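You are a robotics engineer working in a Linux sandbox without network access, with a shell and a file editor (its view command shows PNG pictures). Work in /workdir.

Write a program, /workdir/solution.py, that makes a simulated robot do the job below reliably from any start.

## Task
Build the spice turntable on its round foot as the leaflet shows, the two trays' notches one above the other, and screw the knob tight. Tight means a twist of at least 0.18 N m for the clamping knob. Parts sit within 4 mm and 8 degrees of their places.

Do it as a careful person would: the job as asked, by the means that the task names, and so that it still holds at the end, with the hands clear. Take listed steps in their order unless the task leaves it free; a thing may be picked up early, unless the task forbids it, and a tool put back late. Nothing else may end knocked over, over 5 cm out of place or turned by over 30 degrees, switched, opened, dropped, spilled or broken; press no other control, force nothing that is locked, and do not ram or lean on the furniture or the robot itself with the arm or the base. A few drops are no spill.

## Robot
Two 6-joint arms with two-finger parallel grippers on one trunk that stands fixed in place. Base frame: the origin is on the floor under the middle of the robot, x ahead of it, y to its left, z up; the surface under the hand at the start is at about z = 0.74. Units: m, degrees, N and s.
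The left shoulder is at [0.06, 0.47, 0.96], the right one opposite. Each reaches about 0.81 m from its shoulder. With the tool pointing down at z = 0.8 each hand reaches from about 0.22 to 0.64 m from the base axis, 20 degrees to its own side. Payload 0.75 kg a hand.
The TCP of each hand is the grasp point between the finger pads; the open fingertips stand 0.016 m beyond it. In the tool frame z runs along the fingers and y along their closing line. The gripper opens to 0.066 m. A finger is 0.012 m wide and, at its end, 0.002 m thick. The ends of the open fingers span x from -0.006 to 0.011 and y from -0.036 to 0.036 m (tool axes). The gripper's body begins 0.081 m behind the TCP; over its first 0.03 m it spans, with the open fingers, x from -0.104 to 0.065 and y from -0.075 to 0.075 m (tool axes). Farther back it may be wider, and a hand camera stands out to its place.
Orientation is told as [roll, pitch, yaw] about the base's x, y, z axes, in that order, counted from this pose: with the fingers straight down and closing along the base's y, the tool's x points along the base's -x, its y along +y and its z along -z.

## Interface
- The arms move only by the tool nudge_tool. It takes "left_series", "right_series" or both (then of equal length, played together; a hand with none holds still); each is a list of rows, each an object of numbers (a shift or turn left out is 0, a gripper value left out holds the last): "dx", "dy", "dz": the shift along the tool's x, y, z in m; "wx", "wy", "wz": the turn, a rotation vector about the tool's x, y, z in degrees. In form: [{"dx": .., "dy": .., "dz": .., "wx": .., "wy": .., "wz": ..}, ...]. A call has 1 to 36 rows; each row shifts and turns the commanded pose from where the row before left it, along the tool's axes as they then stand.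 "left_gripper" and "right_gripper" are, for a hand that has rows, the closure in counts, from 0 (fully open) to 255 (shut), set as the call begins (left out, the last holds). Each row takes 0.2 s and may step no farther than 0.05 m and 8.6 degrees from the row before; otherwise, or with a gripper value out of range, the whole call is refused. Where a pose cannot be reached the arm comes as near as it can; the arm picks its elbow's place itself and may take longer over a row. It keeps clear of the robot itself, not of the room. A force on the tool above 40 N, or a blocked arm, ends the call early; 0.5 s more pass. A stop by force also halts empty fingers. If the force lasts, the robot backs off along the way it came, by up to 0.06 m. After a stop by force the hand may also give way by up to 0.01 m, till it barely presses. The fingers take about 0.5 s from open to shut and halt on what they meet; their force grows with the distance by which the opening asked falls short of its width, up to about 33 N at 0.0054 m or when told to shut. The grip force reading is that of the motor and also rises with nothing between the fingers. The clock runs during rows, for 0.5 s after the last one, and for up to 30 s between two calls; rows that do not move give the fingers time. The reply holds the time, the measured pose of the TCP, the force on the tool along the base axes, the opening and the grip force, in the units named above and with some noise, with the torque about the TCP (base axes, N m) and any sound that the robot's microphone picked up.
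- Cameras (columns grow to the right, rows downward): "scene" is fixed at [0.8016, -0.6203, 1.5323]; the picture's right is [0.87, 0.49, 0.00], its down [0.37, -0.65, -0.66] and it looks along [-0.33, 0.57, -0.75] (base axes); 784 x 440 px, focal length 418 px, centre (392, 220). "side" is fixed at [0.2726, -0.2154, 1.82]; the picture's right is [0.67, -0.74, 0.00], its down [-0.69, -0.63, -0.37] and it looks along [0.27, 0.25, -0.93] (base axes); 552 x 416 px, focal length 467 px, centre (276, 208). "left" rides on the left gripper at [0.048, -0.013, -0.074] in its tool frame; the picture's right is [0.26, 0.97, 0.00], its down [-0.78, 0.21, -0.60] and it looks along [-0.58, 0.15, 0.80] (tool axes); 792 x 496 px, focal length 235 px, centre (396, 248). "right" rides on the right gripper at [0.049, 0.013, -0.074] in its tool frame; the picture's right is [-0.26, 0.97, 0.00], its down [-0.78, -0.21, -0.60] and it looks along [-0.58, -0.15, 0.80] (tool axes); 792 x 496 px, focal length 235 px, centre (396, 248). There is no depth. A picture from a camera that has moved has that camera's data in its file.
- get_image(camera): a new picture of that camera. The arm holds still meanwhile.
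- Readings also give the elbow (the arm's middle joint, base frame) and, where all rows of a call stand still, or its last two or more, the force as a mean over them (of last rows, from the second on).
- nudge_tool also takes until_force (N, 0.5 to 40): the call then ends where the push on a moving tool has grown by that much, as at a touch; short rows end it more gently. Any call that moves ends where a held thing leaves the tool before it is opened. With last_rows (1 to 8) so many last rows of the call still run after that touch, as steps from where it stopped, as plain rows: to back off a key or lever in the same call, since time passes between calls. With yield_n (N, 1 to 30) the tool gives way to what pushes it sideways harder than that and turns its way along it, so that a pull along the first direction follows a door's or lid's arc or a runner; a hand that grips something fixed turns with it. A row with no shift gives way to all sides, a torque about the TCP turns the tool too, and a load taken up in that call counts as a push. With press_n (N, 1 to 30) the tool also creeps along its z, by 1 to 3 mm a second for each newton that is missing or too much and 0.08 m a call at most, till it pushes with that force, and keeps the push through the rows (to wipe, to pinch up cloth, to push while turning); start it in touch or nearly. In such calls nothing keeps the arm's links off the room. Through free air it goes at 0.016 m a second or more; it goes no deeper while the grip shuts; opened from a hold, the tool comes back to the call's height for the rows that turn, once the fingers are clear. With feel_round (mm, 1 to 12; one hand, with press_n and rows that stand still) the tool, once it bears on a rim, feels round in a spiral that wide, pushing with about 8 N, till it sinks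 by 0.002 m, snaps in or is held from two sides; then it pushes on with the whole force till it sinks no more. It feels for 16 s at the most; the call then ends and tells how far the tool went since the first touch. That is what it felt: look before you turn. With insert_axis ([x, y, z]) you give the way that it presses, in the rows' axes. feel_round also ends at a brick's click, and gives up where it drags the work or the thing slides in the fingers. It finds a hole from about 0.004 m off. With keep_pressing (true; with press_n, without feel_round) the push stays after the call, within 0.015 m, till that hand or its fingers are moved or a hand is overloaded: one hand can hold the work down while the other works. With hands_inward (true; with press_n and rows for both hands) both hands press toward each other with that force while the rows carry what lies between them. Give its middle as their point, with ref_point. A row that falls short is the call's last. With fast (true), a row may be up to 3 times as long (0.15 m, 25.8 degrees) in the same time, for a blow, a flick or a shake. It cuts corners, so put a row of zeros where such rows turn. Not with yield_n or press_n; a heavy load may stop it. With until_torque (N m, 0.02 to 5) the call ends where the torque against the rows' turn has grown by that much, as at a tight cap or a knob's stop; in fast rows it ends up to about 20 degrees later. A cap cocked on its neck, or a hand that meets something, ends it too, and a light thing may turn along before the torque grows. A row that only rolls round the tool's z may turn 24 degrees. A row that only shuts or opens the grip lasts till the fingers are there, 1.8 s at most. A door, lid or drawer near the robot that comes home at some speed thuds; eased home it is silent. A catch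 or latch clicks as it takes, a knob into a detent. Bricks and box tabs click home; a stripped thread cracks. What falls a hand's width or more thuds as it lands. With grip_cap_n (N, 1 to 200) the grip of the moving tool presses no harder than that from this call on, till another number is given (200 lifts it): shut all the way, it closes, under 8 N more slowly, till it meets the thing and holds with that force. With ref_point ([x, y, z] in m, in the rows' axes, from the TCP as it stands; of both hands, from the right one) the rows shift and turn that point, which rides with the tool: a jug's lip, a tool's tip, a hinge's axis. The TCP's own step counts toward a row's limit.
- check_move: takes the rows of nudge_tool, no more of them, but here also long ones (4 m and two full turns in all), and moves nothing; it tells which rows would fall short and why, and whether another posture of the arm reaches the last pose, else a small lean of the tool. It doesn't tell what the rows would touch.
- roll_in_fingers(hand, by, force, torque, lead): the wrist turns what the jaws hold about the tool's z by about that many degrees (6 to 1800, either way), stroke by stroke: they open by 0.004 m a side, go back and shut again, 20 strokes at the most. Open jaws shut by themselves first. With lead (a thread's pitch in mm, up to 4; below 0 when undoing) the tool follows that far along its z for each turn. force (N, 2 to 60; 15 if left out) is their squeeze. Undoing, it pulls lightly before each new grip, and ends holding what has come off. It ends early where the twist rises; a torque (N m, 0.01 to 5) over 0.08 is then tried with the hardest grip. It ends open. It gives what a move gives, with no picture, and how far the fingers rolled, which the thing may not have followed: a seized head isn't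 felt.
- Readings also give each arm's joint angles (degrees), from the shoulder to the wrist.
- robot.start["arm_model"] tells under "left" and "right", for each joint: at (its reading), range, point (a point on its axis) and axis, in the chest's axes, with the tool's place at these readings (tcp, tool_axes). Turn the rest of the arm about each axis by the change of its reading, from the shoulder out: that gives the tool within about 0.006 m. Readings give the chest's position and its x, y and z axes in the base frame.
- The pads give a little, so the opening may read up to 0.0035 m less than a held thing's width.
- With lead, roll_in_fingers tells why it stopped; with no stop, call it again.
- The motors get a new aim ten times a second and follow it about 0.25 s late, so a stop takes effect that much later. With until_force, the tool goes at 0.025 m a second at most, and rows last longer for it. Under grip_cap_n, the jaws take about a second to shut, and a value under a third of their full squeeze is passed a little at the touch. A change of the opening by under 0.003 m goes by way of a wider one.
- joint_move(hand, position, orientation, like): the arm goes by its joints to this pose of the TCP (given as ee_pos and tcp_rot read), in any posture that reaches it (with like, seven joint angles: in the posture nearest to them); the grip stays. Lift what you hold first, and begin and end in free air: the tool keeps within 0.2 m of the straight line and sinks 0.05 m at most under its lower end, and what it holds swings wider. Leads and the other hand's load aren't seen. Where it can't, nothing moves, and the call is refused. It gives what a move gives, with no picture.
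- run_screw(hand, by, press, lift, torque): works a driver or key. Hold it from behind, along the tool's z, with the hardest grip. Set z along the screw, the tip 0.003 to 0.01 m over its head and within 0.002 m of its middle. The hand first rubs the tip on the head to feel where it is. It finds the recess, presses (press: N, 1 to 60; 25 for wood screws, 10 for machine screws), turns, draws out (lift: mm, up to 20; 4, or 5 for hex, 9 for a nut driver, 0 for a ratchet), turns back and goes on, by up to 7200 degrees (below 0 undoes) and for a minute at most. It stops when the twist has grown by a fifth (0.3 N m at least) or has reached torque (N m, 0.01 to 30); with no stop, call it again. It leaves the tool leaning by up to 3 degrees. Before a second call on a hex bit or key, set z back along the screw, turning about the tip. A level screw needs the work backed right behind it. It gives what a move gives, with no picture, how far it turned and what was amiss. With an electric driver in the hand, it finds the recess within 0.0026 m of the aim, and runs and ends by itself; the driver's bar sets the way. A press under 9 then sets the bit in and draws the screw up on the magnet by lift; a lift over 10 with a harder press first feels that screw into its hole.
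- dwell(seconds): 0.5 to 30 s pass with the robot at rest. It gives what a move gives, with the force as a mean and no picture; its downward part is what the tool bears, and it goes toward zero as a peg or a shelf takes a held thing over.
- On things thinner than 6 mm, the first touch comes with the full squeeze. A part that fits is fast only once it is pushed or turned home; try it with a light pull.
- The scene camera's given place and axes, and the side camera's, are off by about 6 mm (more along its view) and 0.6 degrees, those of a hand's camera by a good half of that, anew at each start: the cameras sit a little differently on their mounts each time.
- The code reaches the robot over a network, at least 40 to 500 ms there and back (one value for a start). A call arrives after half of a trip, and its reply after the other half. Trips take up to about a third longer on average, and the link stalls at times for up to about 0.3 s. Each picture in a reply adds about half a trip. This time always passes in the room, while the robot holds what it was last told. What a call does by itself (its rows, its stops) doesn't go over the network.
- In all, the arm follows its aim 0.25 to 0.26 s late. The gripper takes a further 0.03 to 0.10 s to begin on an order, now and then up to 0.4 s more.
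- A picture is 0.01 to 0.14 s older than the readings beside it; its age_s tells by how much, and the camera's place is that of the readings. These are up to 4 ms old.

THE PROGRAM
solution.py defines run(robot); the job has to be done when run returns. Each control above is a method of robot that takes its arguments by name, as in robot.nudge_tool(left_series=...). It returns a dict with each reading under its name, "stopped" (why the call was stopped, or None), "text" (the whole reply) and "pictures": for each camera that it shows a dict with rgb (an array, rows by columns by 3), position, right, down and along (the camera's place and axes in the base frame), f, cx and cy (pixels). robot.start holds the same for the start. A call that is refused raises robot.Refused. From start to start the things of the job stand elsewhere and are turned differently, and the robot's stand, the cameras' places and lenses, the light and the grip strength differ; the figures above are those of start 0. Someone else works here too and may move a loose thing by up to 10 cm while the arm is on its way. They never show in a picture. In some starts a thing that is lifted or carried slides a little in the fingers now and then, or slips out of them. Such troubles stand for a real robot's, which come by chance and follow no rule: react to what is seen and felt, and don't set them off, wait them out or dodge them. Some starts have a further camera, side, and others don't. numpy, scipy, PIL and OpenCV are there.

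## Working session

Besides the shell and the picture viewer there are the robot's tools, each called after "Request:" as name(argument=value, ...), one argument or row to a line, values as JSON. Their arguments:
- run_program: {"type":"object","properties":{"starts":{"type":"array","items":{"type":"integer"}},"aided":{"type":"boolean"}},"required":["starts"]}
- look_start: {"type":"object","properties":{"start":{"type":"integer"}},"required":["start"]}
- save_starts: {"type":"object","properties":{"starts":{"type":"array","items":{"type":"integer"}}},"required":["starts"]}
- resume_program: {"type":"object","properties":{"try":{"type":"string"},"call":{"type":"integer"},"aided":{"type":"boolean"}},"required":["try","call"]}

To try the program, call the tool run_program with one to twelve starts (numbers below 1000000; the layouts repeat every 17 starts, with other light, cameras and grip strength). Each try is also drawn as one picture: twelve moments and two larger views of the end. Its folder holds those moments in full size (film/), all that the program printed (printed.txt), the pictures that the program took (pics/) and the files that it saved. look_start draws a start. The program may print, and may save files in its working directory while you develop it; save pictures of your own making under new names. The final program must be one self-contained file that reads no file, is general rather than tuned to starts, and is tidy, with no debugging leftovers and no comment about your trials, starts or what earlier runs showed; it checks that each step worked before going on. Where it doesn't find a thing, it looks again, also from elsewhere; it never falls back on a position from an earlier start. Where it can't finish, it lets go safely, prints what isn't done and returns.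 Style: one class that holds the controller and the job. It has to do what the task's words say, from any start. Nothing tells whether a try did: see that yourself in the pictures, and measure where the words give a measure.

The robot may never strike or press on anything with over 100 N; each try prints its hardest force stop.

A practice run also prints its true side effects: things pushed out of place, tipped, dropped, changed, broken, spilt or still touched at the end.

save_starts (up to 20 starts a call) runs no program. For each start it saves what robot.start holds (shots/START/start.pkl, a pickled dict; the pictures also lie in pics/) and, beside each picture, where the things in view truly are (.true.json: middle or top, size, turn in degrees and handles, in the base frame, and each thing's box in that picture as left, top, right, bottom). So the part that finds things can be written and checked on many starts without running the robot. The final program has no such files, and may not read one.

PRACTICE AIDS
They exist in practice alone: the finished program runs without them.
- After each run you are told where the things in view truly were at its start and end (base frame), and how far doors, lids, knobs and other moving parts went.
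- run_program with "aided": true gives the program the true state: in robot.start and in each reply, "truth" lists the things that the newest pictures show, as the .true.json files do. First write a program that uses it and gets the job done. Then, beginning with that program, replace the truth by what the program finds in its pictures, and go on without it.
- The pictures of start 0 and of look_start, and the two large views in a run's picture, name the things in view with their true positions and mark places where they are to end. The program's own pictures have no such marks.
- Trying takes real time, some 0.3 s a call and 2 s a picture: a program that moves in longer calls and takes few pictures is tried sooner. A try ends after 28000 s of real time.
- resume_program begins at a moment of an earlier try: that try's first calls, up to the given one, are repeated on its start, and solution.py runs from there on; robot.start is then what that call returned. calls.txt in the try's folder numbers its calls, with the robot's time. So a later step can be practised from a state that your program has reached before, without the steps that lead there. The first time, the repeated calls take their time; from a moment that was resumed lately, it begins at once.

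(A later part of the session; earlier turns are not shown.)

```bash
cd /workdir && cat src/30_image.py src/35_tables.py src/40_filter.py src/45_look.py
```

```text
# ---------------------------------------------------------------- edges in pictures

def project(view, points):
    """Pixels and depths of points."""
    local = (points - view.pose[:3, 3]) @ view.pose[:3, :3]
    return local[..., :2] / np.maximum(local[..., 2:], MM) * view.focal + view.centre, local[..., 2]


def in_picture(view, pixels, depth):
    rows, columns = view.image.shape[:2]
    across, down = pixels[..., 0], pixels[..., 1]
    return (depth > 4 * MM) & (across > 3) & (across < columns - 4) & (down > 3) & (down < rows - 4)


def sample(image, pixels):
    """The image's values at an array of pixels with three axes."""
    return cv2.remap(image, pixels.astype(np.float32), None, cv2.INTER_LINEAR, borderMode=cv2.BORDER_REPLICATE)


def hidden(eye, points, blockers):
    """Which points lie behind one of the blockers (shape, pose), seen from the eye."""
    result = np.zeros(len(points), bool)
    far, rays = norm(points - eye, axis=1), unit(points - eye)
    for shape, pose in blockers:
        middle = carry(pose, shape.middle) - eye
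        miss = norm(rays * np.clip(rays @ middle, 0, far)[:, None] - middle, axis=1)
        near = np.flatnonzero(~result & (miss < shape.radius))
        if len(near):
            back = inverse(pose)
            own_eye, own = carry(back, eye), carry(back, points[near])
            front = shape.normals @ own_eye > shape.levels
            corners = shape.faces[front] - own_eye
            walls = unit(np.cross(corners, np.roll(corners, -1, 1))).astype(np.float32)
            hit = own @ shape.normals[front].T < shape.levels[front] - 0.3 * MM
            for k in range(4):
                hit &= (own - own_eye).astype(np.float32) @ walls[:, k].T <= 1e-7
            result[near] = hit.any(1)
    return result


def behind_balls(eye, points, balls):
    rays, offsets = unit(points - eye), balls[:, :3] - eye
    along = np.clip(rays @ offsets.T, 0, None)
    hit = np.sum(offsets ** 2, 1) - along ** 2 < balls[:, 3] ** 2
    return (hit & (along < norm(points - eye, axis=1)[:, None])).any(1)


def showing_edges(shape, eye):
    """The edges that can show to an eye in the shape's axes, and which of all lie on its rim."""
    facing = np.einsum("ijk,ik->ij", shape.sides, unit(eye - shape.start))
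    rim = (facing[:, 0] > 0) != (facing[:, 1] > 0)
    return np.flatnonzero(rim | shape.mark | (shape.sharp & (facing.min(1) > 0.08))), rim


def outline(view, shape, pose, blockers, most=420):
    """Points spread along the visible edges of a shape, with the edges' normals in the picture."""
    eye = view.pose[:3, 3]
    edges, rim = showing_edges(shape, carry(inverse(pose), eye))
    first = project(view, carry(pose, shape.start[edges]))
    last = project(view, carry(pose, shape.start[edges] + shape.step[edges]))
    shown = (in_picture(view, *first) | in_picture(view, *last)) & (np.minimum(first[1], last[1]) > 4 * MM)
    edges, runs = edges[shown], (last[0] - first[0])[shown]
    lengths = norm(runs, axis=1)
    gap, ends = max(2.5, lengths.sum() / most), np.cumsum(lengths)
    marks = np.arange(gap / 2, lengths.sum() - 1e-6, gap)
    which = np.searchsorted(ends, marks)
    part = 1 - (ends[which] - marks) / lengths[which]
    local = shape.start[edges[which]] + part[:, None] * shape.step[edges[which]]
    points = carry(pose, local)
    keep = in_picture(view, *project(view, points)) & ~behind_balls(eye, points, view.balls)
    keep[keep] = ~hidden(eye, points[keep], blockers)
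    which = which[keep]
    return Record(local=local[keep], normal=unit(runs[which])[:, ::-1] * (1, -1), rim=rim[edges[which]], gap=gap)


def seek_edges(view, pixels, normals, spread):
    """How far along each normal the likeliest edge lies, and how clear it is (0 to 1)."""
    steps = np.arange(-int(2.5 * spread + 3), int(2.5 * spread + 3) + 1)
    lines = pixels[:, None] + steps[:, None] * normals[:, None]
    aside = 1.2 * normals[:, None, ::-1] * (1, -1)
    left, middle, right = (sample(view.image, lines + k * aside) for k in (-1, 0, 1))
    profile = (left + middle + right) / 3
    slope = np.sqrt(np.mean((profile[:, 2:] - profile[:, :-2]) ** 2, 2))
    askew = np.sqrt(np.mean((right - left) ** 2, 2))[:, 2:-2]
    before, here, after, steps = slope[:, :-2], slope[:, 1:-1], slope[:, 2:], steps[2:-2]
    clear = here / (2.5 + 0.035 * profile[:, 2:-2].mean(2))
    peaks = (here >= before) & (here > after) & (clear > 0.7) & (askew < here)
    score = peaks * np.sqrt(np.minimum(clear, 8)) * np.exp(-0.5 * (steps / spread) ** 2)
    best = np.arange(len(pixels)), score.argmax(1)
    curve = np.minimum(before[best] - 2 * here[best] + after[best], -1e-6)
    offsets = steps[best[1]] + np.clip(0.5 * (before[best] - after[best]) / curve, -0.5, 0.5)
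    return offsets, np.clip(clear[best] / 2, 0, 1) * peaks[best]


def edge_field(view, scale):
    """Where the picture, shrunk by a scale, has edges: their normals with the angle doubled."""
    if scale not in view.fields:
        image = cv2.resize(view.image, None, fx=1 / scale, fy=1 / scale, interpolation=cv2.INTER_AREA)
        across, down = cv2.Sobel(image, -1, 1, 0) / 4, cv2.Sobel(image, -1, 0, 1) / 4
        xx, yy, xy = (across * across).mean(2), (down * down).mean(2), (across * down).mean(2)
        field = np.dstack([xx - yy, 2 * xy]) / (xx + yy + (5 + 0.07 * image.mean(2)) ** 2)[..., None]
        view.fields[scale] = cv2.GaussianBlur(field, (0, 0), 1.2)
    return view.fields[scale]


def doubled(normals):
    return np.stack([normals[..., 0] ** 2 - normals[..., 1] ** 2, 2 * normals[..., 0] * normals[..., 1]], -1)


def pixel_slopes(view, points):
    """Pixels and depths of points, and how the pixels follow a small twist of the points."""
    pixels, depth = project(view, points)
    axes = view.pose[:3, :3].T
    slopes = (view.focal * axes[:2] - (pixels - view.centre)[..., None] * axes[2]) / depth[:, None, None]
    return pixels, depth, np.concatenate([slopes, np.cross(points[:, None], slopes)], 2)


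# ---------------------------------------------------------------- ways to hold the parts

HAND_WOBBLE = doubt(0.5, 0.5, 0.12, 0.15)
GRIP_PLAY = np.array([1 * MM, 0.4 * MM, 1 * MM, 1.2 * DEG, 2.5 * DEG, 1.5 * DEG])
GOOD_MATCH, FAIR_MATCH = 0.58, 0.45
PINCH = np.array([3 * MM, 0, 11 * MM])
POINTING_DOWN = turn(Y, np.pi)

# Width between the fingers and heights of the grip (mm), its headings and best lean (degrees),
# how often the part repeats round its axis, and whether it may go in upside down.
PARTS = {
    "foot": Record(width=58, heights=[31], headings=range(0, 360, 15), lean=20, repeats=24, flips=False),
    "bearing": Record(width=44, heights=[13], headings=range(0, 360, 15), lean=15, repeats=24, flips=True),
    "pole": Record(width=16, heights=[125, 160, 200, 95], headings=range(0, 360, 10), lean=35, repeats=4, flips=False),
    "support": Record(width=48, heights=[20], headings=range(5, 360, 10), lean=30, repeats=4, flips=False),
    "tray": Record(width=34, heights=[14, 19], headings=range(0, 360, 5), lean=30, repeats=1, flips=False),
    "divider": Record(width=5, heights=[22], headings=(0, 180), lean=25, repeats=2, flips=True),
    "tube": Record(width=29, heights=[48, 32], headings=range(5, 360, 10), lean=30, repeats=4, flips=True),
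    "collar": Record(width=32, heights=[10], headings=range(5, 360, 10), lean=25, repeats=4, flips=True),
    "knob": Record(width=41, heights=[13], headings=range(0, 360, 15), lean=0, repeats=24, flips=False),
}


def alike(kind):
    """The poses, in a part's own axes, in which it looks and fits the same."""
    part = PARTS[kind]
    poses = turn(Z, np.arange(part.repeats) * 2 * np.pi / part.repeats)
    return np.r_[poses, poses @ shift(shape_of(kind).height * Z) @ turn(X, np.pi)] if part.flips else poses


@lru_cache(None)
def grasps_of(kind, side):
    """The tool's poses on a part, before and after shutting, that touch it with the pads alone, and their costs."""
    part, shape = PARTS[kind], shape_of(kind)
    leans = [*range(-60, -20, 15), -20, -10, *range(0, 81, 5)]
    rank, heading, lean = np.array(list(product(range(len(part.heights)), part.headings, leans))).T
    poses = (shift(np.outer(np.take(part.heights, rank), Z * MM)) @ turn(Z, heading * DEG) @ turn(Y, -lean * DEG)
             @ POINTING_DOWN @ shift(-PINCH))
    costs = 0.3 * rank + np.minimum(((lean - part.lean) / 22) ** 2, 1 + np.abs(lean - part.lean) / 30)
    # The square pole turns its flats to the fingers as they shut.
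    skew = wrap(heading, 90) * (kind == "pole")
    holds, costs, fits = turn(Z, -skew * DEG) @ poses, costs + np.abs(skew) / 15, np.abs(skew) < 35
    for extra, back, least in ((0, 0, -0.6), (5, 0, 1), (5, 12, 1), (5, 25, 1)):
        balls = hand_balls(side, part.width + extra)
        points = carry(holds @ shift(-back * MM * Z), balls[:, :3])
        gaps = distance(shape, points.reshape(-1, 3)).reshape(len(poses), -1) - balls[:, 3]
        fits &= gaps.min(1) > least * MM
    ways = alike(kind)[::part.repeats, None]
    return np.concatenate(ways @ poses[fits]), np.concatenate(ways @ holds[fits]), np.tile(costs[fits], len(ways))


class TurntableBuilder:
    """The controller and the job."""

    def __init__(self, robot):
        self.robot = robot
        self.random = np.random.default_rng(0)
        self.nodes, self.things, self.arms, self.cameras = [], [], [], {}
        self.errors, self.covariance = np.zeros((0, 4, 4)), np.zeros((0, 0))
        for name, side in (("left", 1), ("right", -1)):
            self.arms.append(self.add_arm(name, side))
        for name, picture in robot.start["pictures"].items():
            if name not in self.cameras:
                self.cameras[name] = self.add_node(None, self.camera_pose(picture), doubt(5, 11, 0.5, 0.5), arm=None)
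        self.add_thing("stand", shift(0.833 * Z), doubt(2, 2, 0.1, 0.1))

    # ------------------------------------------------------------ the filter

    def add_node(self, parent, step, deviations, **more):
        """A pose in the filter: its parent's pose, then a known step, then an estimated error."""
        node = Record(slot=len(self.nodes), parent=parent, step=step, **more)
        self.nodes.append(node)
        self.errors = np.concatenate([self.errors, [np.eye(4)]])
        self.covariance = np.pad(self.covariance, (0, 6))
        self.loosen(node, deviations)
        return node

    def add_arm(self, name, side):
        start = self.robot.start
        arm = Record(name=name, side=side, links=[], held=None, joints=None, bias=np.zeros(6),
                     shoulder=shift((0.06, 0.47 * side, 0.96)))
        arm.base = self.add_node(None, arm.shoulder, doubt(3, 3, 0.1, 0.1))
        for axis in JOINT_AXES:
            deviations = doubt(0.4, 0.4, 0.05, 0.05) + np.r_[0, 0, 0, axis] * (2.5 if axis[0] else 1.0) * DEG
            arm.links.append(self.add_node((arm.links or [arm.base])[-1], np.eye(4), deviations))
        arm.hand = self.add_node(arm.links[-1], FLANGE, HAND_WOBBLE)
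        arm.pinch = self.add_node(arm.hand, shift(PINCH), np.zeros(6))
        arm.fingers = [self.add_node(arm.hand, np.eye(4), np.zeros(6), kind=kind, shape=shape_of(kind))
                       for kind in ("near finger", "far finger")]
        self.read_arm(arm, start)
        self.resume(arm)
        picture = start["pictures"].get(name) or self.robot.get_image(camera=name)["pictures"][name]
        mount = inverse(arm.shoulder @ tool_pose(arm.joints)) @ self.camera_pose(picture)
        self.cameras[name] = self.add_node(arm.hand, mount, doubt(2.5, 3.5, 0.3, 0.3), arm=arm)
        return arm

    def add_thing(self, kind, pose, deviations):
        thing = self.add_node(None, pose, deviations, kind=kind, shape=shape_of(kind), known=True, built=False, misses=0)
        self.things.append(thing)
        return thing

    def pose(self, node):
        return np.eye(4) if node is None else self.pose(node.parent) @ node.step @ self.errors[node.slot]

    @staticmethod
    def span(node):
        return slice(6 * node.slot, 6 * node.slot + 6)

    def loosen(self, node, deviations):
        self.covariance[self.span(node), self.span(node)] += np.diag(np.square(deviations))

    def fade(self, node, keep, deviations):
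        """Keeps only a share of what is known about a node's error."""
        self.errors[node.slot] = from_twist(keep * to_twist(self.errors[node.slot]))
        self.covariance[self.span(node)] *= keep
        self.covariance[:, self.span(node)] *= keep
        self.loosen(node, deviations * np.sqrt(1 - keep ** 2))

    def assume(self, thing, parent, pose, deviations):
        """Takes a thing to be at a pose, riding on a parent from now on."""
        thing.parent, thing.step, thing.known, thing.misses = parent, inverse(self.pose(parent)) @ pose, True, 0
        self.fade(thing, 0, deviations)

    def motion(self, node):
        """How a node moves, as a twist about the base's origin, with each error in the filter."""
        result = np.zeros((6, len(self.covariance)))
        while node is not None:
            pose, block = self.pose(node), result[:, self.span(node)]
            block[:3, :3] = block[3:, 3:] = pose[:3, :3]
            block[:3, 3:] = np.cross(pose[:3, 3], pose[:3, :3].T).T
            node = node.parent
        return result

    def read_arm(self, arm, reply):
        reading = shift(reply[arm.name + "_ee_pos"])
        reading[:3, :3] = Rotation.from_euler("xyz", reply[arm.name + "_tcp_rot"], degrees=True).as_matrix() * (-1, 1, -1)
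        joints = joints_for(inverse(arm.shoulder) @ reading)
        if arm.joints is not None:
            self.fade(arm.hand, np.exp(-0.02 - np.abs(joints - arm.joints).max() / 0.6), HAND_WOBBLE)
        arm.joints, arm.width, arm.force = joints, reply[arm.name + "_width"], np.array(reply[arm.name + "_force"])
        for finger, sign in zip(arm.fingers, (-1, 1)):
            finger.step = shift(sign * arm.width / 2 * Y)
        for link, step in zip(arm.links, joint_steps(joints)):
            link.step = step

    # ------------------------------------------------------------ seeing

    @staticmethod
    def camera_pose(picture):
        pose = shift(picture["position"])
        pose[:3, :3] = Rotation.from_matrix(np.c_[picture["right"], picture["down"], picture["along"]]).as_matrix()
        return pose

    def take_view(self, name, picture=None):
        picture = picture or self.robot.get_image(camera=name)["pictures"][name]
        camera = self.cameras[name]
        view = Record(name=name, camera=camera, focal=picture["f"], fields={},
                      centre=np.array([picture["cx"], picture["cy"]]) - 0.5,
                      image=cv2.GaussianBlur(np.asarray(picture["rgb"], np.float32), (0, 0), 0.6))
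        balls = np.concatenate([self.arm_balls(arm, arm.joints[None], arm.width)[0]
                                for arm in self.arms if arm is not camera.arm])
        view.balls = balls[balls[:, 3] > 0]
        self.aim_views([view])
        return view

    def aim_views(self, views):
        """Brings views up to date with the filter; one that has lost its camera stays as it was."""
        for view in views:
            if view.camera:
                view.pose = self.pose(view.camera)
                view.fingers = [(finger.shape, self.pose(finger)) for arm in self.arms for finger in arm.fingers]

    def trace(self, things, views):
        """The outlines of things in the views that show them."""
        blockers = [(thing.shape, self.pose(thing)) for thing in self.things if thing.known]
        traces = []
        for view, thing in product(views, things):
            trace = outline(view, thing.shape, self.pose(thing), view.fingers + blockers)
            trace.view, trace.thing = view, thing
            if len(trace.local) >= 12:
                traces.append(trace)
        return traces

    def match(self, traces):
        """The share of the outlines that lies on edges of the pictures."""
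        found = total = 1e-9
        for trace in traces:
            pixels, depth = project(trace.view, carry(self.pose(trace.thing), trace.local))
            offsets, clear = seek_edges(trace.view, pixels, trace.normal, 1.2)
            weights = np.where(trace.rim, 1.0, 0.5)
            slack = np.minimum(0.8 + 0.25 * MM * trace.view.focal / depth, 2)
            found += np.sum(weights * np.minimum(1.5 * clear, 1) * (np.abs(offsets) < slack))
            total += weights.sum()
        return found / (total + 4)

    def sweep(self, traces, size):
        """A coarse search, through all that the filter allows, for where the outlines meet edges."""
        probes = []
        for trace in traces:
            some = slice(None, None, len(trace.local) // 100 + 1)
            pixels, _, slopes = pixel_slopes(trace.view, carry(self.pose(trace.thing), trace.local[some]))
            probes.append((trace.view, pixels, slopes @ trace.lever, doubled(trace.normal[some])))
        blur = max(np.median(norm(slopes, axis=(1, 2))) for _, _, slopes, _ in probes)
        if blur < 2.5:
            return np.zeros(size)
        tries = self.random.normal(size=(int(np.clip(100 * blur, 400, 2500)), size))
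        for scale in [s for s in (16, 16, 8, 8, 8, 4, 4, 4) if s < blur / 2] + [2, 2, 2, 1, 1]:
            score = -0.15 * np.sum(tries ** 2, 1)
            for view, pixels, slopes, normals in probes:
                moved = pixels + (tries @ slopes.reshape(-1, size).T).reshape(len(tries), -1, 2)
                score += np.sum(sample(edge_field(view, scale), (moved + 0.5) / scale - 0.5) * normals, (1, 2))
            best = tries[np.argsort(-score)[:20]]
            scatter = self.random.normal(size=(400, 20)) @ (best - best.mean(0)) / 6
            tries = np.r_[best, best[self.random.integers(0, 20, 400)] + scatter]
        return best[0]

    def fit(self, things, views, need=0.5):
        """Fits things to views and returns the match (None if out of sight). The filter takes in a good fit."""
        traces = self.trace(things, views)
        if not traces:
            return None
        motions = {(id(t.view), t.thing.slot): self.motion(t.thing) - self.motion(t.view.camera) for t in traces}
        stacked = np.concatenate(list(motions.values()))
        sizes, ways = np.linalg.eigh(stacked @ self.covariance @ stacked.T)
        gain = self.covariance @ stacked.T @ ways[:, sizes > 1e-13] / np.sqrt(sizes[sizes > 1e-13])
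        before, size = self.errors, gain.shape[1]

        def apply(change):
            self.errors = before @ from_twist((gain @ change).reshape(-1, 6))
            self.aim_views(views)

        def with_levers(found):
            found = [t for t in found if (id(t.view), t.thing.slot) in motions]
            for t in found:
                t.lever = motions[id(t.view), t.thing.slot] @ gain
            return found

        change = self.sweep(with_levers(traces), size)
        for spread, anew in ((3, change.any()), (2.5, False), (2, False), (1.5, True), (1.2, False), (1.2, False)):
            apply(change)
            traces = with_levers(self.trace(things, views)) if anew else traces
            information, pull = np.eye(size), -change
            for trace in traces:
                pixels, depth, slopes = pixel_slopes(trace.view, carry(self.pose(trace.thing), trace.local))
                slopes = np.einsum("ij,ijk->ik", trace.normal, slopes) @ trace.lever
                offsets, clear = seek_edges(trace.view, pixels, trace.normal, spread)
                noise = 0.3 ** 2 + (0.12 * MM * trace.view.focal / depth) ** 2
                weights = clear / (1 + offsets ** 2 / (0.3 * spread ** 2 + 3 * noise)) ** 2
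                weights *= min(1, 30 / max(weights.sum(), 1)) / noise
                # A whole outline may show a little too large or too small.
                swell = np.sum(trace.normal * (pixels - pixels.mean(0)), 1)
                swell *= np.sqrt(noise / np.mean(swell ** 2 + 1))
                weighted = slopes.T * weights
                weighted -= np.outer(weighted @ swell, weights * swell) / (1 + weights @ swell ** 2)
                information += weighted @ slopes
                pull = pull + weighted @ offsets
            change = change + np.linalg.solve(information, pull)
        apply(change)
        quality = self.match(traces) if change @ change < 30 + size else 0.0
        if quality >= need:
            self.covariance -= gain @ (np.eye(size) - np.linalg.inv(information)) @ gain.T
        else:
            apply(np.zeros(size))
        return quality

    def find_mount(self, arm, view):
        """Finds how a hand's camera sits from the fingers in its picture."""
        camera, deviations = self.cameras[arm.name], doubt(2.4, 2.6, 0.3, 0.3)
        for need, ahead in product((0.62, 0.55, 0.5), (0, 4, -4, 8, -8, 12, -12, 16, -16)):
            self.fade(camera, 0, deviations)
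            self.errors[camera.slot] = shift(ahead * MM * Z)
            self.aim_views([view])
            if self.fit(arm.fingers, [view], need) >= need:
                self.loosen(camera, doubt(0.3, 0.3, 0.2, 0.2))
                self.fit(arm.fingers, [view], need)
                return True
        self.fade(camera, 0, deviations)
        return False

    def follow(self, thing, views):
        """Fits a thing where it is thought to be, else a little aside. Returns the match."""
        quality = self.fit([thing], views, GOOD_MATCH)
        if quality is not None and quality < GOOD_MATCH:
            covariance, need = self.covariance.copy(), max(GOOD_MATCH, quality + 0.15)
            if any(thing is arm.held for arm in self.arms):
                self.loosen(thing.parent, 3 * GRIP_PLAY)
            else:
                self.loosen(thing, doubt(3, 0.3, 0.3, 3))
            looser = self.fit([thing], views, need) or 0
            if looser >= need:
                return looser
            self.covariance = covariance
            if quality >= FAIR_MATCH:
                return self.fit([thing], views, FAIR_MATCH)
        return quality

    def take_in(self, view):
        """Fits all known things in a view, the plainest first, and notes how well each one showed."""
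        traces = self.trace([thing for thing in self.things if thing.known and thing.kind != "stand"], [view])
        view.matches = {}
        for trace in traces:
            spread = np.sqrt(np.trace(self.covariance[self.span(trace.thing), self.span(trace.thing)][:3, :3]))
            trace.rank = len(trace.local) * trace.gap / (1 + spread / (2 * MM))
        for trace in sorted(traces, key=lambda t: -t.rank):
            view.matches[trace.thing.slot] = self.follow(trace.thing, [view]) or 0
        return view

    def look(self, name):
        for arm in self.arms:
            if arm.held:
                self.loosen(arm.pinch, 0.3 * GRIP_PLAY)
        return self.take_in(self.take_view(name))

    def sees(self, arm, thing):
        return self.look(arm.name).matches.get(thing.slot, 0) >= FAIR_MATCH


    def look_with_both(self, arm):
        """Looks with both hands, and returns the better match of each thing."""
        first, second = self.look(arm.name).matches, self.look(self.other(arm).name).matches
        return {thing.slot: max(first.get(thing.slot, 0), second.get(thing.slot, 0)) for thing in self.things}
```

```bash
cd /workdir && cat src/50_motion.py src/60_handling.py
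```

```text
    # ------------------------------------------------------------ reaching and keeping clear

    def links_at(self, arm, joints):
        """The true poses of the arm's links at joint readings, with the tool's as the last."""
        links = self.pose(arm.base) @ chain(joint_steps(joints) @ self.errors[[link.slot for link in arm.links]])
        links[..., 5, :, :] = links[..., 5, :, :] @ FLANGE @ self.errors[arm.hand.slot]
        return links

    def tool_at(self, arm, joints):
        return self.links_at(arm, joints)[..., 5, :, :]

    def solve(self, arm, poses):
        """The joint readings at which the tool is truly at the poses."""
        back = inverse(arm.shoulder)
        joints = wanted = joints_for(back @ poses)
        for _ in range(3):
            joints = joints + wrap(wanted - joints_for(back @ self.tool_at(arm, joints)))
        return joints

    def arm_balls(self, arm, postures, opening, load=None):
        """For each posture, balls that cover the arm and the points of its load."""
        links = self.links_at(arm, postures)
        own = hand_balls(arm.side, round(opening / MM))
        if load is not None:
            own = np.r_[own, np.c_[load, np.zeros(len(load))]]
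        centres = np.concatenate([carry(links[:, 5], own[:, :3]),
                                  carry(links[:, 2], np.linspace(0, FOREARM, 9)[:, None] * X)], 1)
        radii = np.broadcast_to(np.r_[own[:, 3], [0.04] * 9], centres.shape[:2])
        return np.dstack([centres, radii])

    def gaps(self, balls, ignore=(), most=0.03):
        """How far each ball is from the table and the things on it, counted up to a limit."""
        x, y, z, radii = np.ascontiguousarray(balls.reshape(-1, 4).T)
        result = np.minimum(z - radii - TABLE, most)
        for thing in self.things:
            if thing.known and thing not in ignore:
                pose = self.pose(thing)
                corners, reach = carry(pose, thing.shape.points), radii + most + 5 * MM
                low, high = corners.min(0), corners.max(0)
                near = np.flatnonzero((z - reach < max(high[2], pose[2, 3] + thing.shape.height)) & (x + reach > low[0])
                                      & (x - reach < high[0]) & (y + reach > low[1]) & (y - reach < high[1]))
                if len(near):
                    points = carry(inverse(pose), np.c_[x[near], y[near], z[near]])
                    result[near] = np.minimum(result[near], distance(thing.shape, points) - radii[near])
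        return result.reshape(balls.shape[:-1])

    def other(self, arm):
        return self.arms[arm is self.arms[0]]

    def in_hand(self, arm):
        return inverse(self.pose(arm.hand)) @ self.pose(arm.held)

    def clearance(self, arm, postures):
        """For each posture, how near the arm and its load come to anything else."""
        load = carry(self.in_hand(arm), arm.held.shape.points) if arm.held else None
        balls, other = self.arm_balls(arm, postures, arm.width, load), self.other(arm)
        result = self.gaps(balls, [arm.held]).min(1)
        theirs = self.arm_balls(other, other.joints[None], other.width)[0]
        fingers = np.c_[carry(self.pose(other.hand), np.outer([0, -0.045], Z)), other.width / 2 + np.array([0.015, 0.035])]
        for ball in np.r_[theirs[theirs[:, 3] > 0], fingers]:
            result = np.minimum(result, (norm(balls[..., :3] - ball[:3], axis=2) - balls[..., 3] - ball[3]).min(1))
        return result

    def route(self, arm, goal, margin=0.025):
        """A way through postures to the goal that keeps a margin, except next to its two ends."""
        ends = np.array([arm.joints, goal])
        tools, rooms = self.tool_at(arm, ends), self.clearance(arm, ends)
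        stations = [self.tool_at(arm, ends.mean(0)), *tools]
        vias = [shift(up * Z + back * unit((arm.shoulder - tool)[:3, 3] * (1, 1, 0))) @ tool @ shift(-out * Z)
                for tool, up, (back, out) in product(stations, (0, 0.04, 0.09, 0.15, 0.22, 0.3),
                                                     ((0, 0), (0.07, 0), (0.16, 0), (0.28, 0), (0, 0.06)))]
        vias = self.solve(arm, np.array(vias))
        postures = np.r_[ends, vias[np.isfinite(strain(vias))]]
        lengths = norm((postures[:, None] - postures) * (0.5, 0.5, 0.35, 0.15, 0.2, 0.08), axis=2) + 0.03
        checked = set()
        while True:
            _, previous = dijkstra(lengths, indices=1, return_predecessors=True)
            if previous[0] < 0:
                return None
            way = [0]
            while way[-1] != 1:
                way.append(previous[way[-1]])
            for leg in set(zip(way, way[1:])) - checked:
                path = np.linspace(*postures[list(leg)], int(lengths[leg] / 0.015))
                away = norm(self.tool_at(arm, path)[:, None, :3, 3] - tools[:, :3, 3], axis=2)
                tight = self.clearance(arm, path) < np.minimum((rooms - 3 * MM + 0.2 * away).min(1), margin)
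                checked.add(leg)
                if tight.any():
                    lengths[leg] = lengths[leg[::-1]] = np.inf
                    for end in (0, -1):
                        if tight[end]:
                            lengths[leg[end]] = lengths[:, leg[end]] = np.inf
                    break
            else:
                return postures[way]

    # ------------------------------------------------------------ moving

    def call(self, control, **arguments):
        reply = getattr(self.robot, control)(**arguments)
        for arm in self.arms:
            self.read_arm(arm, reply)
        return reply

    def drive(self, arm, path, free=True, rest=0, **options):
        """Runs through postures, a row each, with the command leading by the joints' friction and sag.

        In free air, what is left of the error teaches the bias. Returns whether all rows ran.
        """
        commands, arm.push = [], np.zeros(3)
        for last, joints in zip([arm.joints, *path], path):
            arm.drag = np.clip(arm.drag + (joints - last) / (0.06 * DEG), -1, 1)
            commands.append(joints + JOINT_FRICTION * arm.drag)
        poses = np.r_[[arm.command], self.command_for(arm, np.array(commands))]
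        cuts = (effort_of(poses) / 1.3).astype(int)
        poses = np.concatenate([poses[:1]] + [between(a, b, n + 2)[1:] for a, b, n in zip(poses, poses[1:], cuts)])
        twists = to_twist(inverse(poses[:-1]) @ poses[1:]) / (1, 1, 1, DEG, DEG, DEG)
        rows = [dict(zip(("dx", "dy", "dz", "wx", "wy", "wz"), twist.tolist())) for twist in twists] + [{}] * rest
        for first in range(0, len(rows), 36):
            reply = self.call("nudge_tool", **{arm.name + "_series": rows[first:first + 36]}, **options)
            if reply["stopped"]:
                arm.drag, arm.command = np.zeros(6), tool_pose(arm.joints)
                if free:
                    raise RuntimeError(f"the {arm.name} arm was stopped: {reply['stopped']}")
                return False
        arm.command = poses[-1]
        if free:
            wanted, reached = tool_pose(np.array([path[-1], arm.joints]))
            error = np.r_[(wanted - reached)[:3, 3], to_twist(wanted @ inverse(reached))[3:]]
            most, scatter = doubt(15, 15, 2, 2), doubt(1, 1, 0.3, 0.3)
            arm.bias = arm.bias + 0.8 * np.clip(error, -most, most) - 0.4 * np.clip(error, -scatter, scatter)
        return True

    @staticmethod
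    def command_for(arm, joints):
        pose = tool_pose(joints - sag(joints))
        pose[..., :3, :3] = turn(arm.bias[3:])[:3, :3] @ pose[..., :3, :3]
        return shift(arm.bias[:3]) @ pose

    def resume(self, arm):
        """Takes up the command again after the robot has ended or made a move by itself."""
        arm.drag = np.zeros(6)
        arm.command = self.command_for(arm, arm.joints)

    def travel(self, arm, goal):
        """Goes to a posture by a clear way, easing in and out."""
        way = self.route(arm, goal)
        way = self.route(arm, goal, 0.012) if way is None else way
        if way is None:
            raise RuntimeError(f"the {arm.name} arm has no clear way")
        path = np.concatenate([np.linspace(a, b, 30) for a, b in zip(way, way[1:])])
        effort = np.r_[0, np.cumsum(effort_of(tool_pose(path)))]
        count = int(effort[-1]) + 4
        pace = np.minimum(np.minimum(np.arange(count) + 0.7, count - 0.5 - np.arange(count)), 3)
        marks = np.cumsum(pace) / pace.sum() * effort[-1]
        return self.drive(arm, np.stack([np.interp(marks, effort, joint) for joint in path.T], 1))

    def glide(self, arm, pose, step=0.012, **options):
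        """Goes straight to a pose, by about so long a step a row."""
        twist = to_twist(inverse(self.pose(arm.hand)) @ pose)
        count = int(max(norm(twist[:3]) / step, norm(twist[3:]) / (4 * DEG))) + 2
        path = self.solve(arm, between(self.pose(arm.hand), pose, count))
        path = path[1:] + arm.joints - path[0]
        if np.any((path < JOINT_LOW - 5 * DEG) | (path > JOINT_HIGH + 5 * DEG)):
            raise RuntimeError(f"the {arm.name} arm does not reach")
        return self.drive(arm, path, **options)

    def settle(self, arm, pose, point=np.zeros(3), within=0.7 * MM, tries=6):
        """Corrects the tool till a point that rides on it is where the pose puts it."""
        bias, misses = arm.bias, []
        while True:
            misses.append((carry(self.pose(arm.hand), point) - carry(pose, point)) * (1, 1, 0.5))
            if norm(misses[-1]) < within and norm(to_twist(inverse(pose) @ self.pose(arm.hand))[3:]) < 1.2 * DEG:
                return True
            if len(misses) > 2 and norm(misses[-1]) > max(2.5 * MM, 3 * norm(misses[-1] - misses[-2])):
                arm.bias = bias
                raise RuntimeError(f"the {arm.name} hand has met something")
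            if len(misses) > tries:
                return False
            self.glide(arm, pose)

    def grip(self, arm, opening):
        counts = int(np.clip(round(255 * (1 - opening / OPEN)), 0, 255))
        self.call("nudge_tool", **{arm.name + "_series": [{}], arm.name + "_gripper": counts})

    # ------------------------------------------------------------ planning a transfer

    def room(self, arm, poses, opening, thing):
        """How near the empty hand, at each of the poses, comes to anything but the thing."""
        postures = self.solve(arm, poses.reshape(-1, 4, 4))
        return self.gaps(self.arm_balls(arm, postures, opening), [thing], 0.015).min(1).reshape(poses.shape[:-2])

    def plan_transfer(self, thing, goals, goal_costs=0.0, entry=0.0, drop=0.0, arms=None):
        """The easiest arm, grasp and goal for setting a thing down from an entry height, or None.

        The thing may be let go above its goal by up to the drop, where it slides the rest of the way.
        """
        best, goal_costs = None, np.broadcast_to(goal_costs, len(goals))
        opening = min(PARTS[thing.kind].width * MM + 0.009, OPEN)
        heights = np.unique(np.r_[np.arange(0, drop + MM, 0.01), np.linspace(drop, entry + 0.015, 3)])
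        backs = shift(np.outer([0, -0.015, -0.04], Z))[:, None]
        for arm in arms or self.arms:
            grasps, holds, costs = grasps_of(thing.kind, arm.side)
            costs = costs + strain(self.solve(arm, self.pose(thing) @ grasps @ backs)).mean(0)
            grasps, holds, costs = (column[np.isfinite(costs)] for column in (grasps, holds, costs))
            if not len(grasps):
                continue
            costs = costs + self.crowding(self.room(arm, self.pose(thing) @ grasps @ backs, opening, thing).min(0))
            totals = costs[:, None] + goal_costs
            tools = goals @ holds[:, None]
            ideal = strain(joints_for(inverse(arm.shoulder) @ shift(np.outer(heights[[0, -1]], Z))[:, None, None] @ tools))
            order = np.argsort(totals + ideal.mean(0), axis=None)[:np.isfinite(totals + ideal.mean(0)).sum()]
            for first in range(0, min(len(order), 1200), 40):
                grasp, goal = np.unravel_index(order[first:first + 40], totals.shape)
                if best and totals[grasp[0], goal[0]] + ideal[:, grasp[0], goal[0]].mean() > best.cost:
                    break
                way = shift(np.outer(heights, Z))[:, None] @ tools[grasp, goal]
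                rooms = np.minimum.accumulate(self.room(arm, way, opening, thing)[::-1])[::-1]
                letting_go = heights <= drop + MM
                rooms = np.minimum(rooms[letting_go], self.room(arm, way[letting_go] @ backs[1], opening, thing))
                cost = (totals[grasp, goal] + strain(self.solve(arm, way)).max(0)
                        + self.crowding(rooms) + heights[letting_go, None] / 0.025)
                level, k = np.unravel_index(cost.argmin(), cost.shape)
                if cost[level, k] < (best.cost if best else np.inf):
                    best = Record(cost=cost[level, k], arm=arm, thing=thing, grasp=grasps[grasp[k]],
                                  hold=holds[grasp[k]], goal=goals[goal[k]], entry=entry, drop=heights[level])
        return best

    @staticmethod
    def crowding(rooms):
        return np.where(rooms > 1.2 * MM, 1.5 * np.exp(-np.abs(rooms) / (4 * MM)), np.inf)

    # ------------------------------------------------------------ taking up and setting down

    def best_opening(self, arm, tool, width):
        """The opening that leaves the fingers most room round a thing of some width."""
        openings = np.minimum(width + np.array([0.022, 0.016, 0.012, 0.009, 0.006]), OPEN)
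        postures = self.solve(arm, tool @ shift(np.outer([0, -0.015], Z)))
        rooms = [self.gaps(self.arm_balls(arm, postures, opening)).min() for opening in openings]
        return openings[np.argmax(np.minimum(rooms, 6 * MM) + 0.03 * openings)]

    def close_on(self, plan):
        """Goes to a thing by sight and shuts the fingers on it."""
        arm, thing = plan.arm, plan.thing
        width = getattr(plan, "width", PARTS[thing.kind].width * MM)
        opening = self.best_opening(arm, self.pose(thing) @ plan.grasp, width)
        self.grip(arm, max(opening, 0.045))
        self.travel(arm, self.posture_near(arm, self.pose(thing) @ plan.grasp @ shift(-0.04 * Z)))
        for back in (0.03, 0):
            if not self.sees(arm, thing):
                raise RuntimeError(f"the {thing.kind} is not where it was")
            if not back and opening < 0.045:
                self.grip(arm, opening)
            self.settle(arm, self.pose(thing) @ plan.grasp @ shift(-0.03 * Z), PINCH, 1.5 * MM, 3)
        self.settle(arm, self.pose(thing) @ plan.grasp, PINCH, 0.9 * MM, 4)
        self.grip(arm, 0)
        if abs(arm.width - width + 1.2 * MM) > 2.8 * MM:
            self.grip(arm, opening)
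            raise RuntimeError(f"the fingers missed the {thing.kind}")

    def take_hold(self, plan):
        """Grips a thing and sees how it sits in the fingers."""
        arm, thing = plan.arm, plan.thing
        self.close_on(plan)
        arm.held = thing
        self.fade(arm.pinch, 0, GRIP_PLAY)
        self.assume(thing, arm.pinch, self.pose(thing) @ plan.grasp @ inverse(plan.hold), doubt(0.3, 0.1, 0.1, 0.1))
        self.look(arm.name)

    def pick(self, plan):
        arm, thing = plan.arm, plan.thing
        self.take_hold(plan)
        self.glide(arm, shift(0.03 * Z) @ self.pose(arm.hand), 0.008)
        self.loosen(arm.pinch, GRIP_PLAY)
        if not self.sees(arm, thing):
            raise RuntimeError(f"the {thing.kind} is not seen in the hand")

    def posture_near(self, arm, tool):
        """A posture a little above and behind a pose, as far off as the arm reaches well."""
        inward = unit((arm.shoulder - tool)[:3, 3] * (1, 1, 0))
        poses = np.array([shift(up * Z + back * inward) @ tool for up, back in ((0.03, 0.01), (0.02, 0.025), (0.01, 0.01), (0, 0))])
        postures = self.solve(arm, poses)
        return postures[np.argmin(strain(postures) + 0.5 * np.arange(4) + 4 * self.crowding(self.clearance(arm, postures) / 2))]

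    def tool_for(self, arm, pose):
        """Where the tool has to be for its load to be at a pose."""
        return pose @ inverse(self.in_hand(arm))

    def line_up(self, arm, anchor, place, within):
        """Brings the load to a place given in the anchor's axes, by sight."""
        for _ in range(4):
            self.look_with_both(arm)
            tool, point = self.tool_for(arm, self.pose(anchor) @ place), self.lowest_point(arm)
            near = norm(carry(tool - self.pose(arm.hand), point)) < 6 * MM
            if self.settle(arm, tool, point, within if near else 2 * within) and near:
                return

    def let_go(self, arm, anchor, pose, deviations):
        thing = arm.held
        self.grip(arm, self.best_opening(arm, self.pose(arm.hand), arm.width + MM))
        arm.held = None
        self.assume(thing, anchor, pose, deviations)
        self.glide(arm, self.pose(arm.hand) @ shift(-0.035 * Z))

    def set_down(self, plan):
        arm, thing = plan.arm, plan.thing
        self.travel(arm, self.posture_near(arm, self.tool_for(arm, shift(0.015 * Z) @ plan.goal)))
        self.line_up(arm, None, plan.goal, 0.01, 3 * MM)
        self.glide(arm, self.tool_for(arm, shift(-2 * MM * Z) @ plan.goal), 3 * MM, free=False)
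        pose = upright(self.pose(thing))
        pose[2, 3] = plan.goal[2, 3]
        self.let_go(arm, None, pose, doubt(3, 0.2, 0.1, 3))
        self.look(arm.name)


    def drag(self, arm, goal):
        """Slides the load over the table, the command leading by as much as it takes to move it."""
        bias, start = arm.bias, self.pose(arm.held)
        arm.bias = bias + np.r_[0.02 * Z, 0, 0, 0]
        for pose in [*between(start, goal, int(norm((goal - start)[:3, 3]) / 0.015) + 2)[1:], goal]:
            tool = self.tool_for(arm, pose)
            self.glide(arm, tool, 5 * MM, free=False)
            arm.bias[:2] += 0.4 * np.clip((tool - self.pose(arm.hand))[:2, 3], -0.02, 0.02)
        arm.bias = bias
        self.drive(arm, [arm.joints], free=False, rest=2)

    def lowest_point(self, arm):
        """The middle of the load's lower end, in the tool's axes."""
        return carry(self.in_hand(arm), arm.held.shape.height * Z * (tilt_of(self.pose(arm.held)) > np.pi / 2))

    def guide(self, arm, *stages):
        """Leads the load through stages in touch with the work. Each is a pose, a push and a number of rows."""
        tools, pushes = [self.pose(arm.hand)], [arm.push]
        for pose, push, rows in stages:
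            tools.extend(between(tools[-1], self.tool_for(arm, pose), rows + 1)[1:])
            pushes.extend(np.linspace(pushes[-1], push, rows + 1)[1:])
        path = self.solve(arm, np.array(tools))
        path += arm.joints - path[0]
        self.drive(arm, (path + give(path, self.lowest_point(arm), np.array(pushes)))[1:], free=False)
        arm.push = pushes[-1]

    def ease_in(self, arm, anchor, seat, entry, radius):
        """Sets the load into a round hole: tipped, its low edge finds the wall, then it is righted."""
        inward = unit((arm.shoulder - self.pose(anchor))[:3, 3] * (1, 1, 0))

        def at(back, height, tip):
            goal = self.pose(anchor) @ seat
            pivot = shift(carry(goal @ inverse(self.in_hand(arm)), self.lowest_point(arm)))
            return shift(height * Z - back * inward) @ pivot @ turn(np.cross(Z, inward), tip) @ inverse(pivot) @ goal

        tip, back = 8 * DEG, 1.2 * MM + 0.07 * radius
        self.travel(arm, self.posture_near(arm, self.tool_for(arm, at(back, entry + 0.012, tip))))
        self.line_up(arm, anchor, inverse(self.pose(anchor)) @ at(back, entry + radius * tip + 4 * MM, tip), 0.9 * MM)
        self.guide(arm, (at(back, entry, tip), -2 * Z, 4), (at(0, entry, tip), 3 * inward - 2 * Z, 3),
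                   (at(0, entry - MM, tip), 3 * inward - 2 * Z, 2), (at(0, entry - 3 * MM, 0), 2 * inward - 3 * Z, 5),
                   (at(0, entry - 6 * MM, 0), -4 * Z, 3))

    def plan_turn(self, thing, angles, arms=None):
        """The easiest arm, grasp and one of the angles for turning a thing about its axis, or None."""
        best, opening = None, min(PARTS[thing.kind].width * MM + 0.009, OPEN)
        for arm, angle in product(arms or self.arms, angles):
            grasps, holds, costs = grasps_of(thing.kind, arm.side)
            steep = tilt_of(grasps) > 158 * DEG
            grasps, holds, costs = grasps[steep], holds[steep], costs[steep]
            postures = self.solve(arm, self.pose(thing) @ turn(Z, np.linspace(0, angle, 9))[:, None] @ holds)
            costs = (0.3 * costs + abs(angle) / 4 + strain(postures).max(0)
                     + np.where(np.abs(np.diff(postures, axis=0)).max((0, 2)) > 1.2, np.inf, 0)
                     + strain(self.solve(arm, self.pose(thing) @ grasps @ shift(-0.04 * Z)))
                     + self.crowding(self.room(arm, self.pose(thing) @ grasps, opening, thing)))
            k = costs.argmin()
            if costs[k] < (best.cost if best else np.inf):
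                best = Record(cost=costs[k], arm=arm, thing=thing, grasp=grasps[k], hold=holds[k], angle=angle)
        return best

    def swing(self, arm, axis, angle, **options):
        """Turns the tool about the z of a pose."""
        turns = turn(Z, np.linspace(0, angle, int(abs(angle) / (6 * DEG)) + 2))
        path = self.solve(arm, axis @ turns @ inverse(axis) @ self.pose(arm.hand))
        return self.drive(arm, path[1:] + arm.joints - path[0], **options)
```

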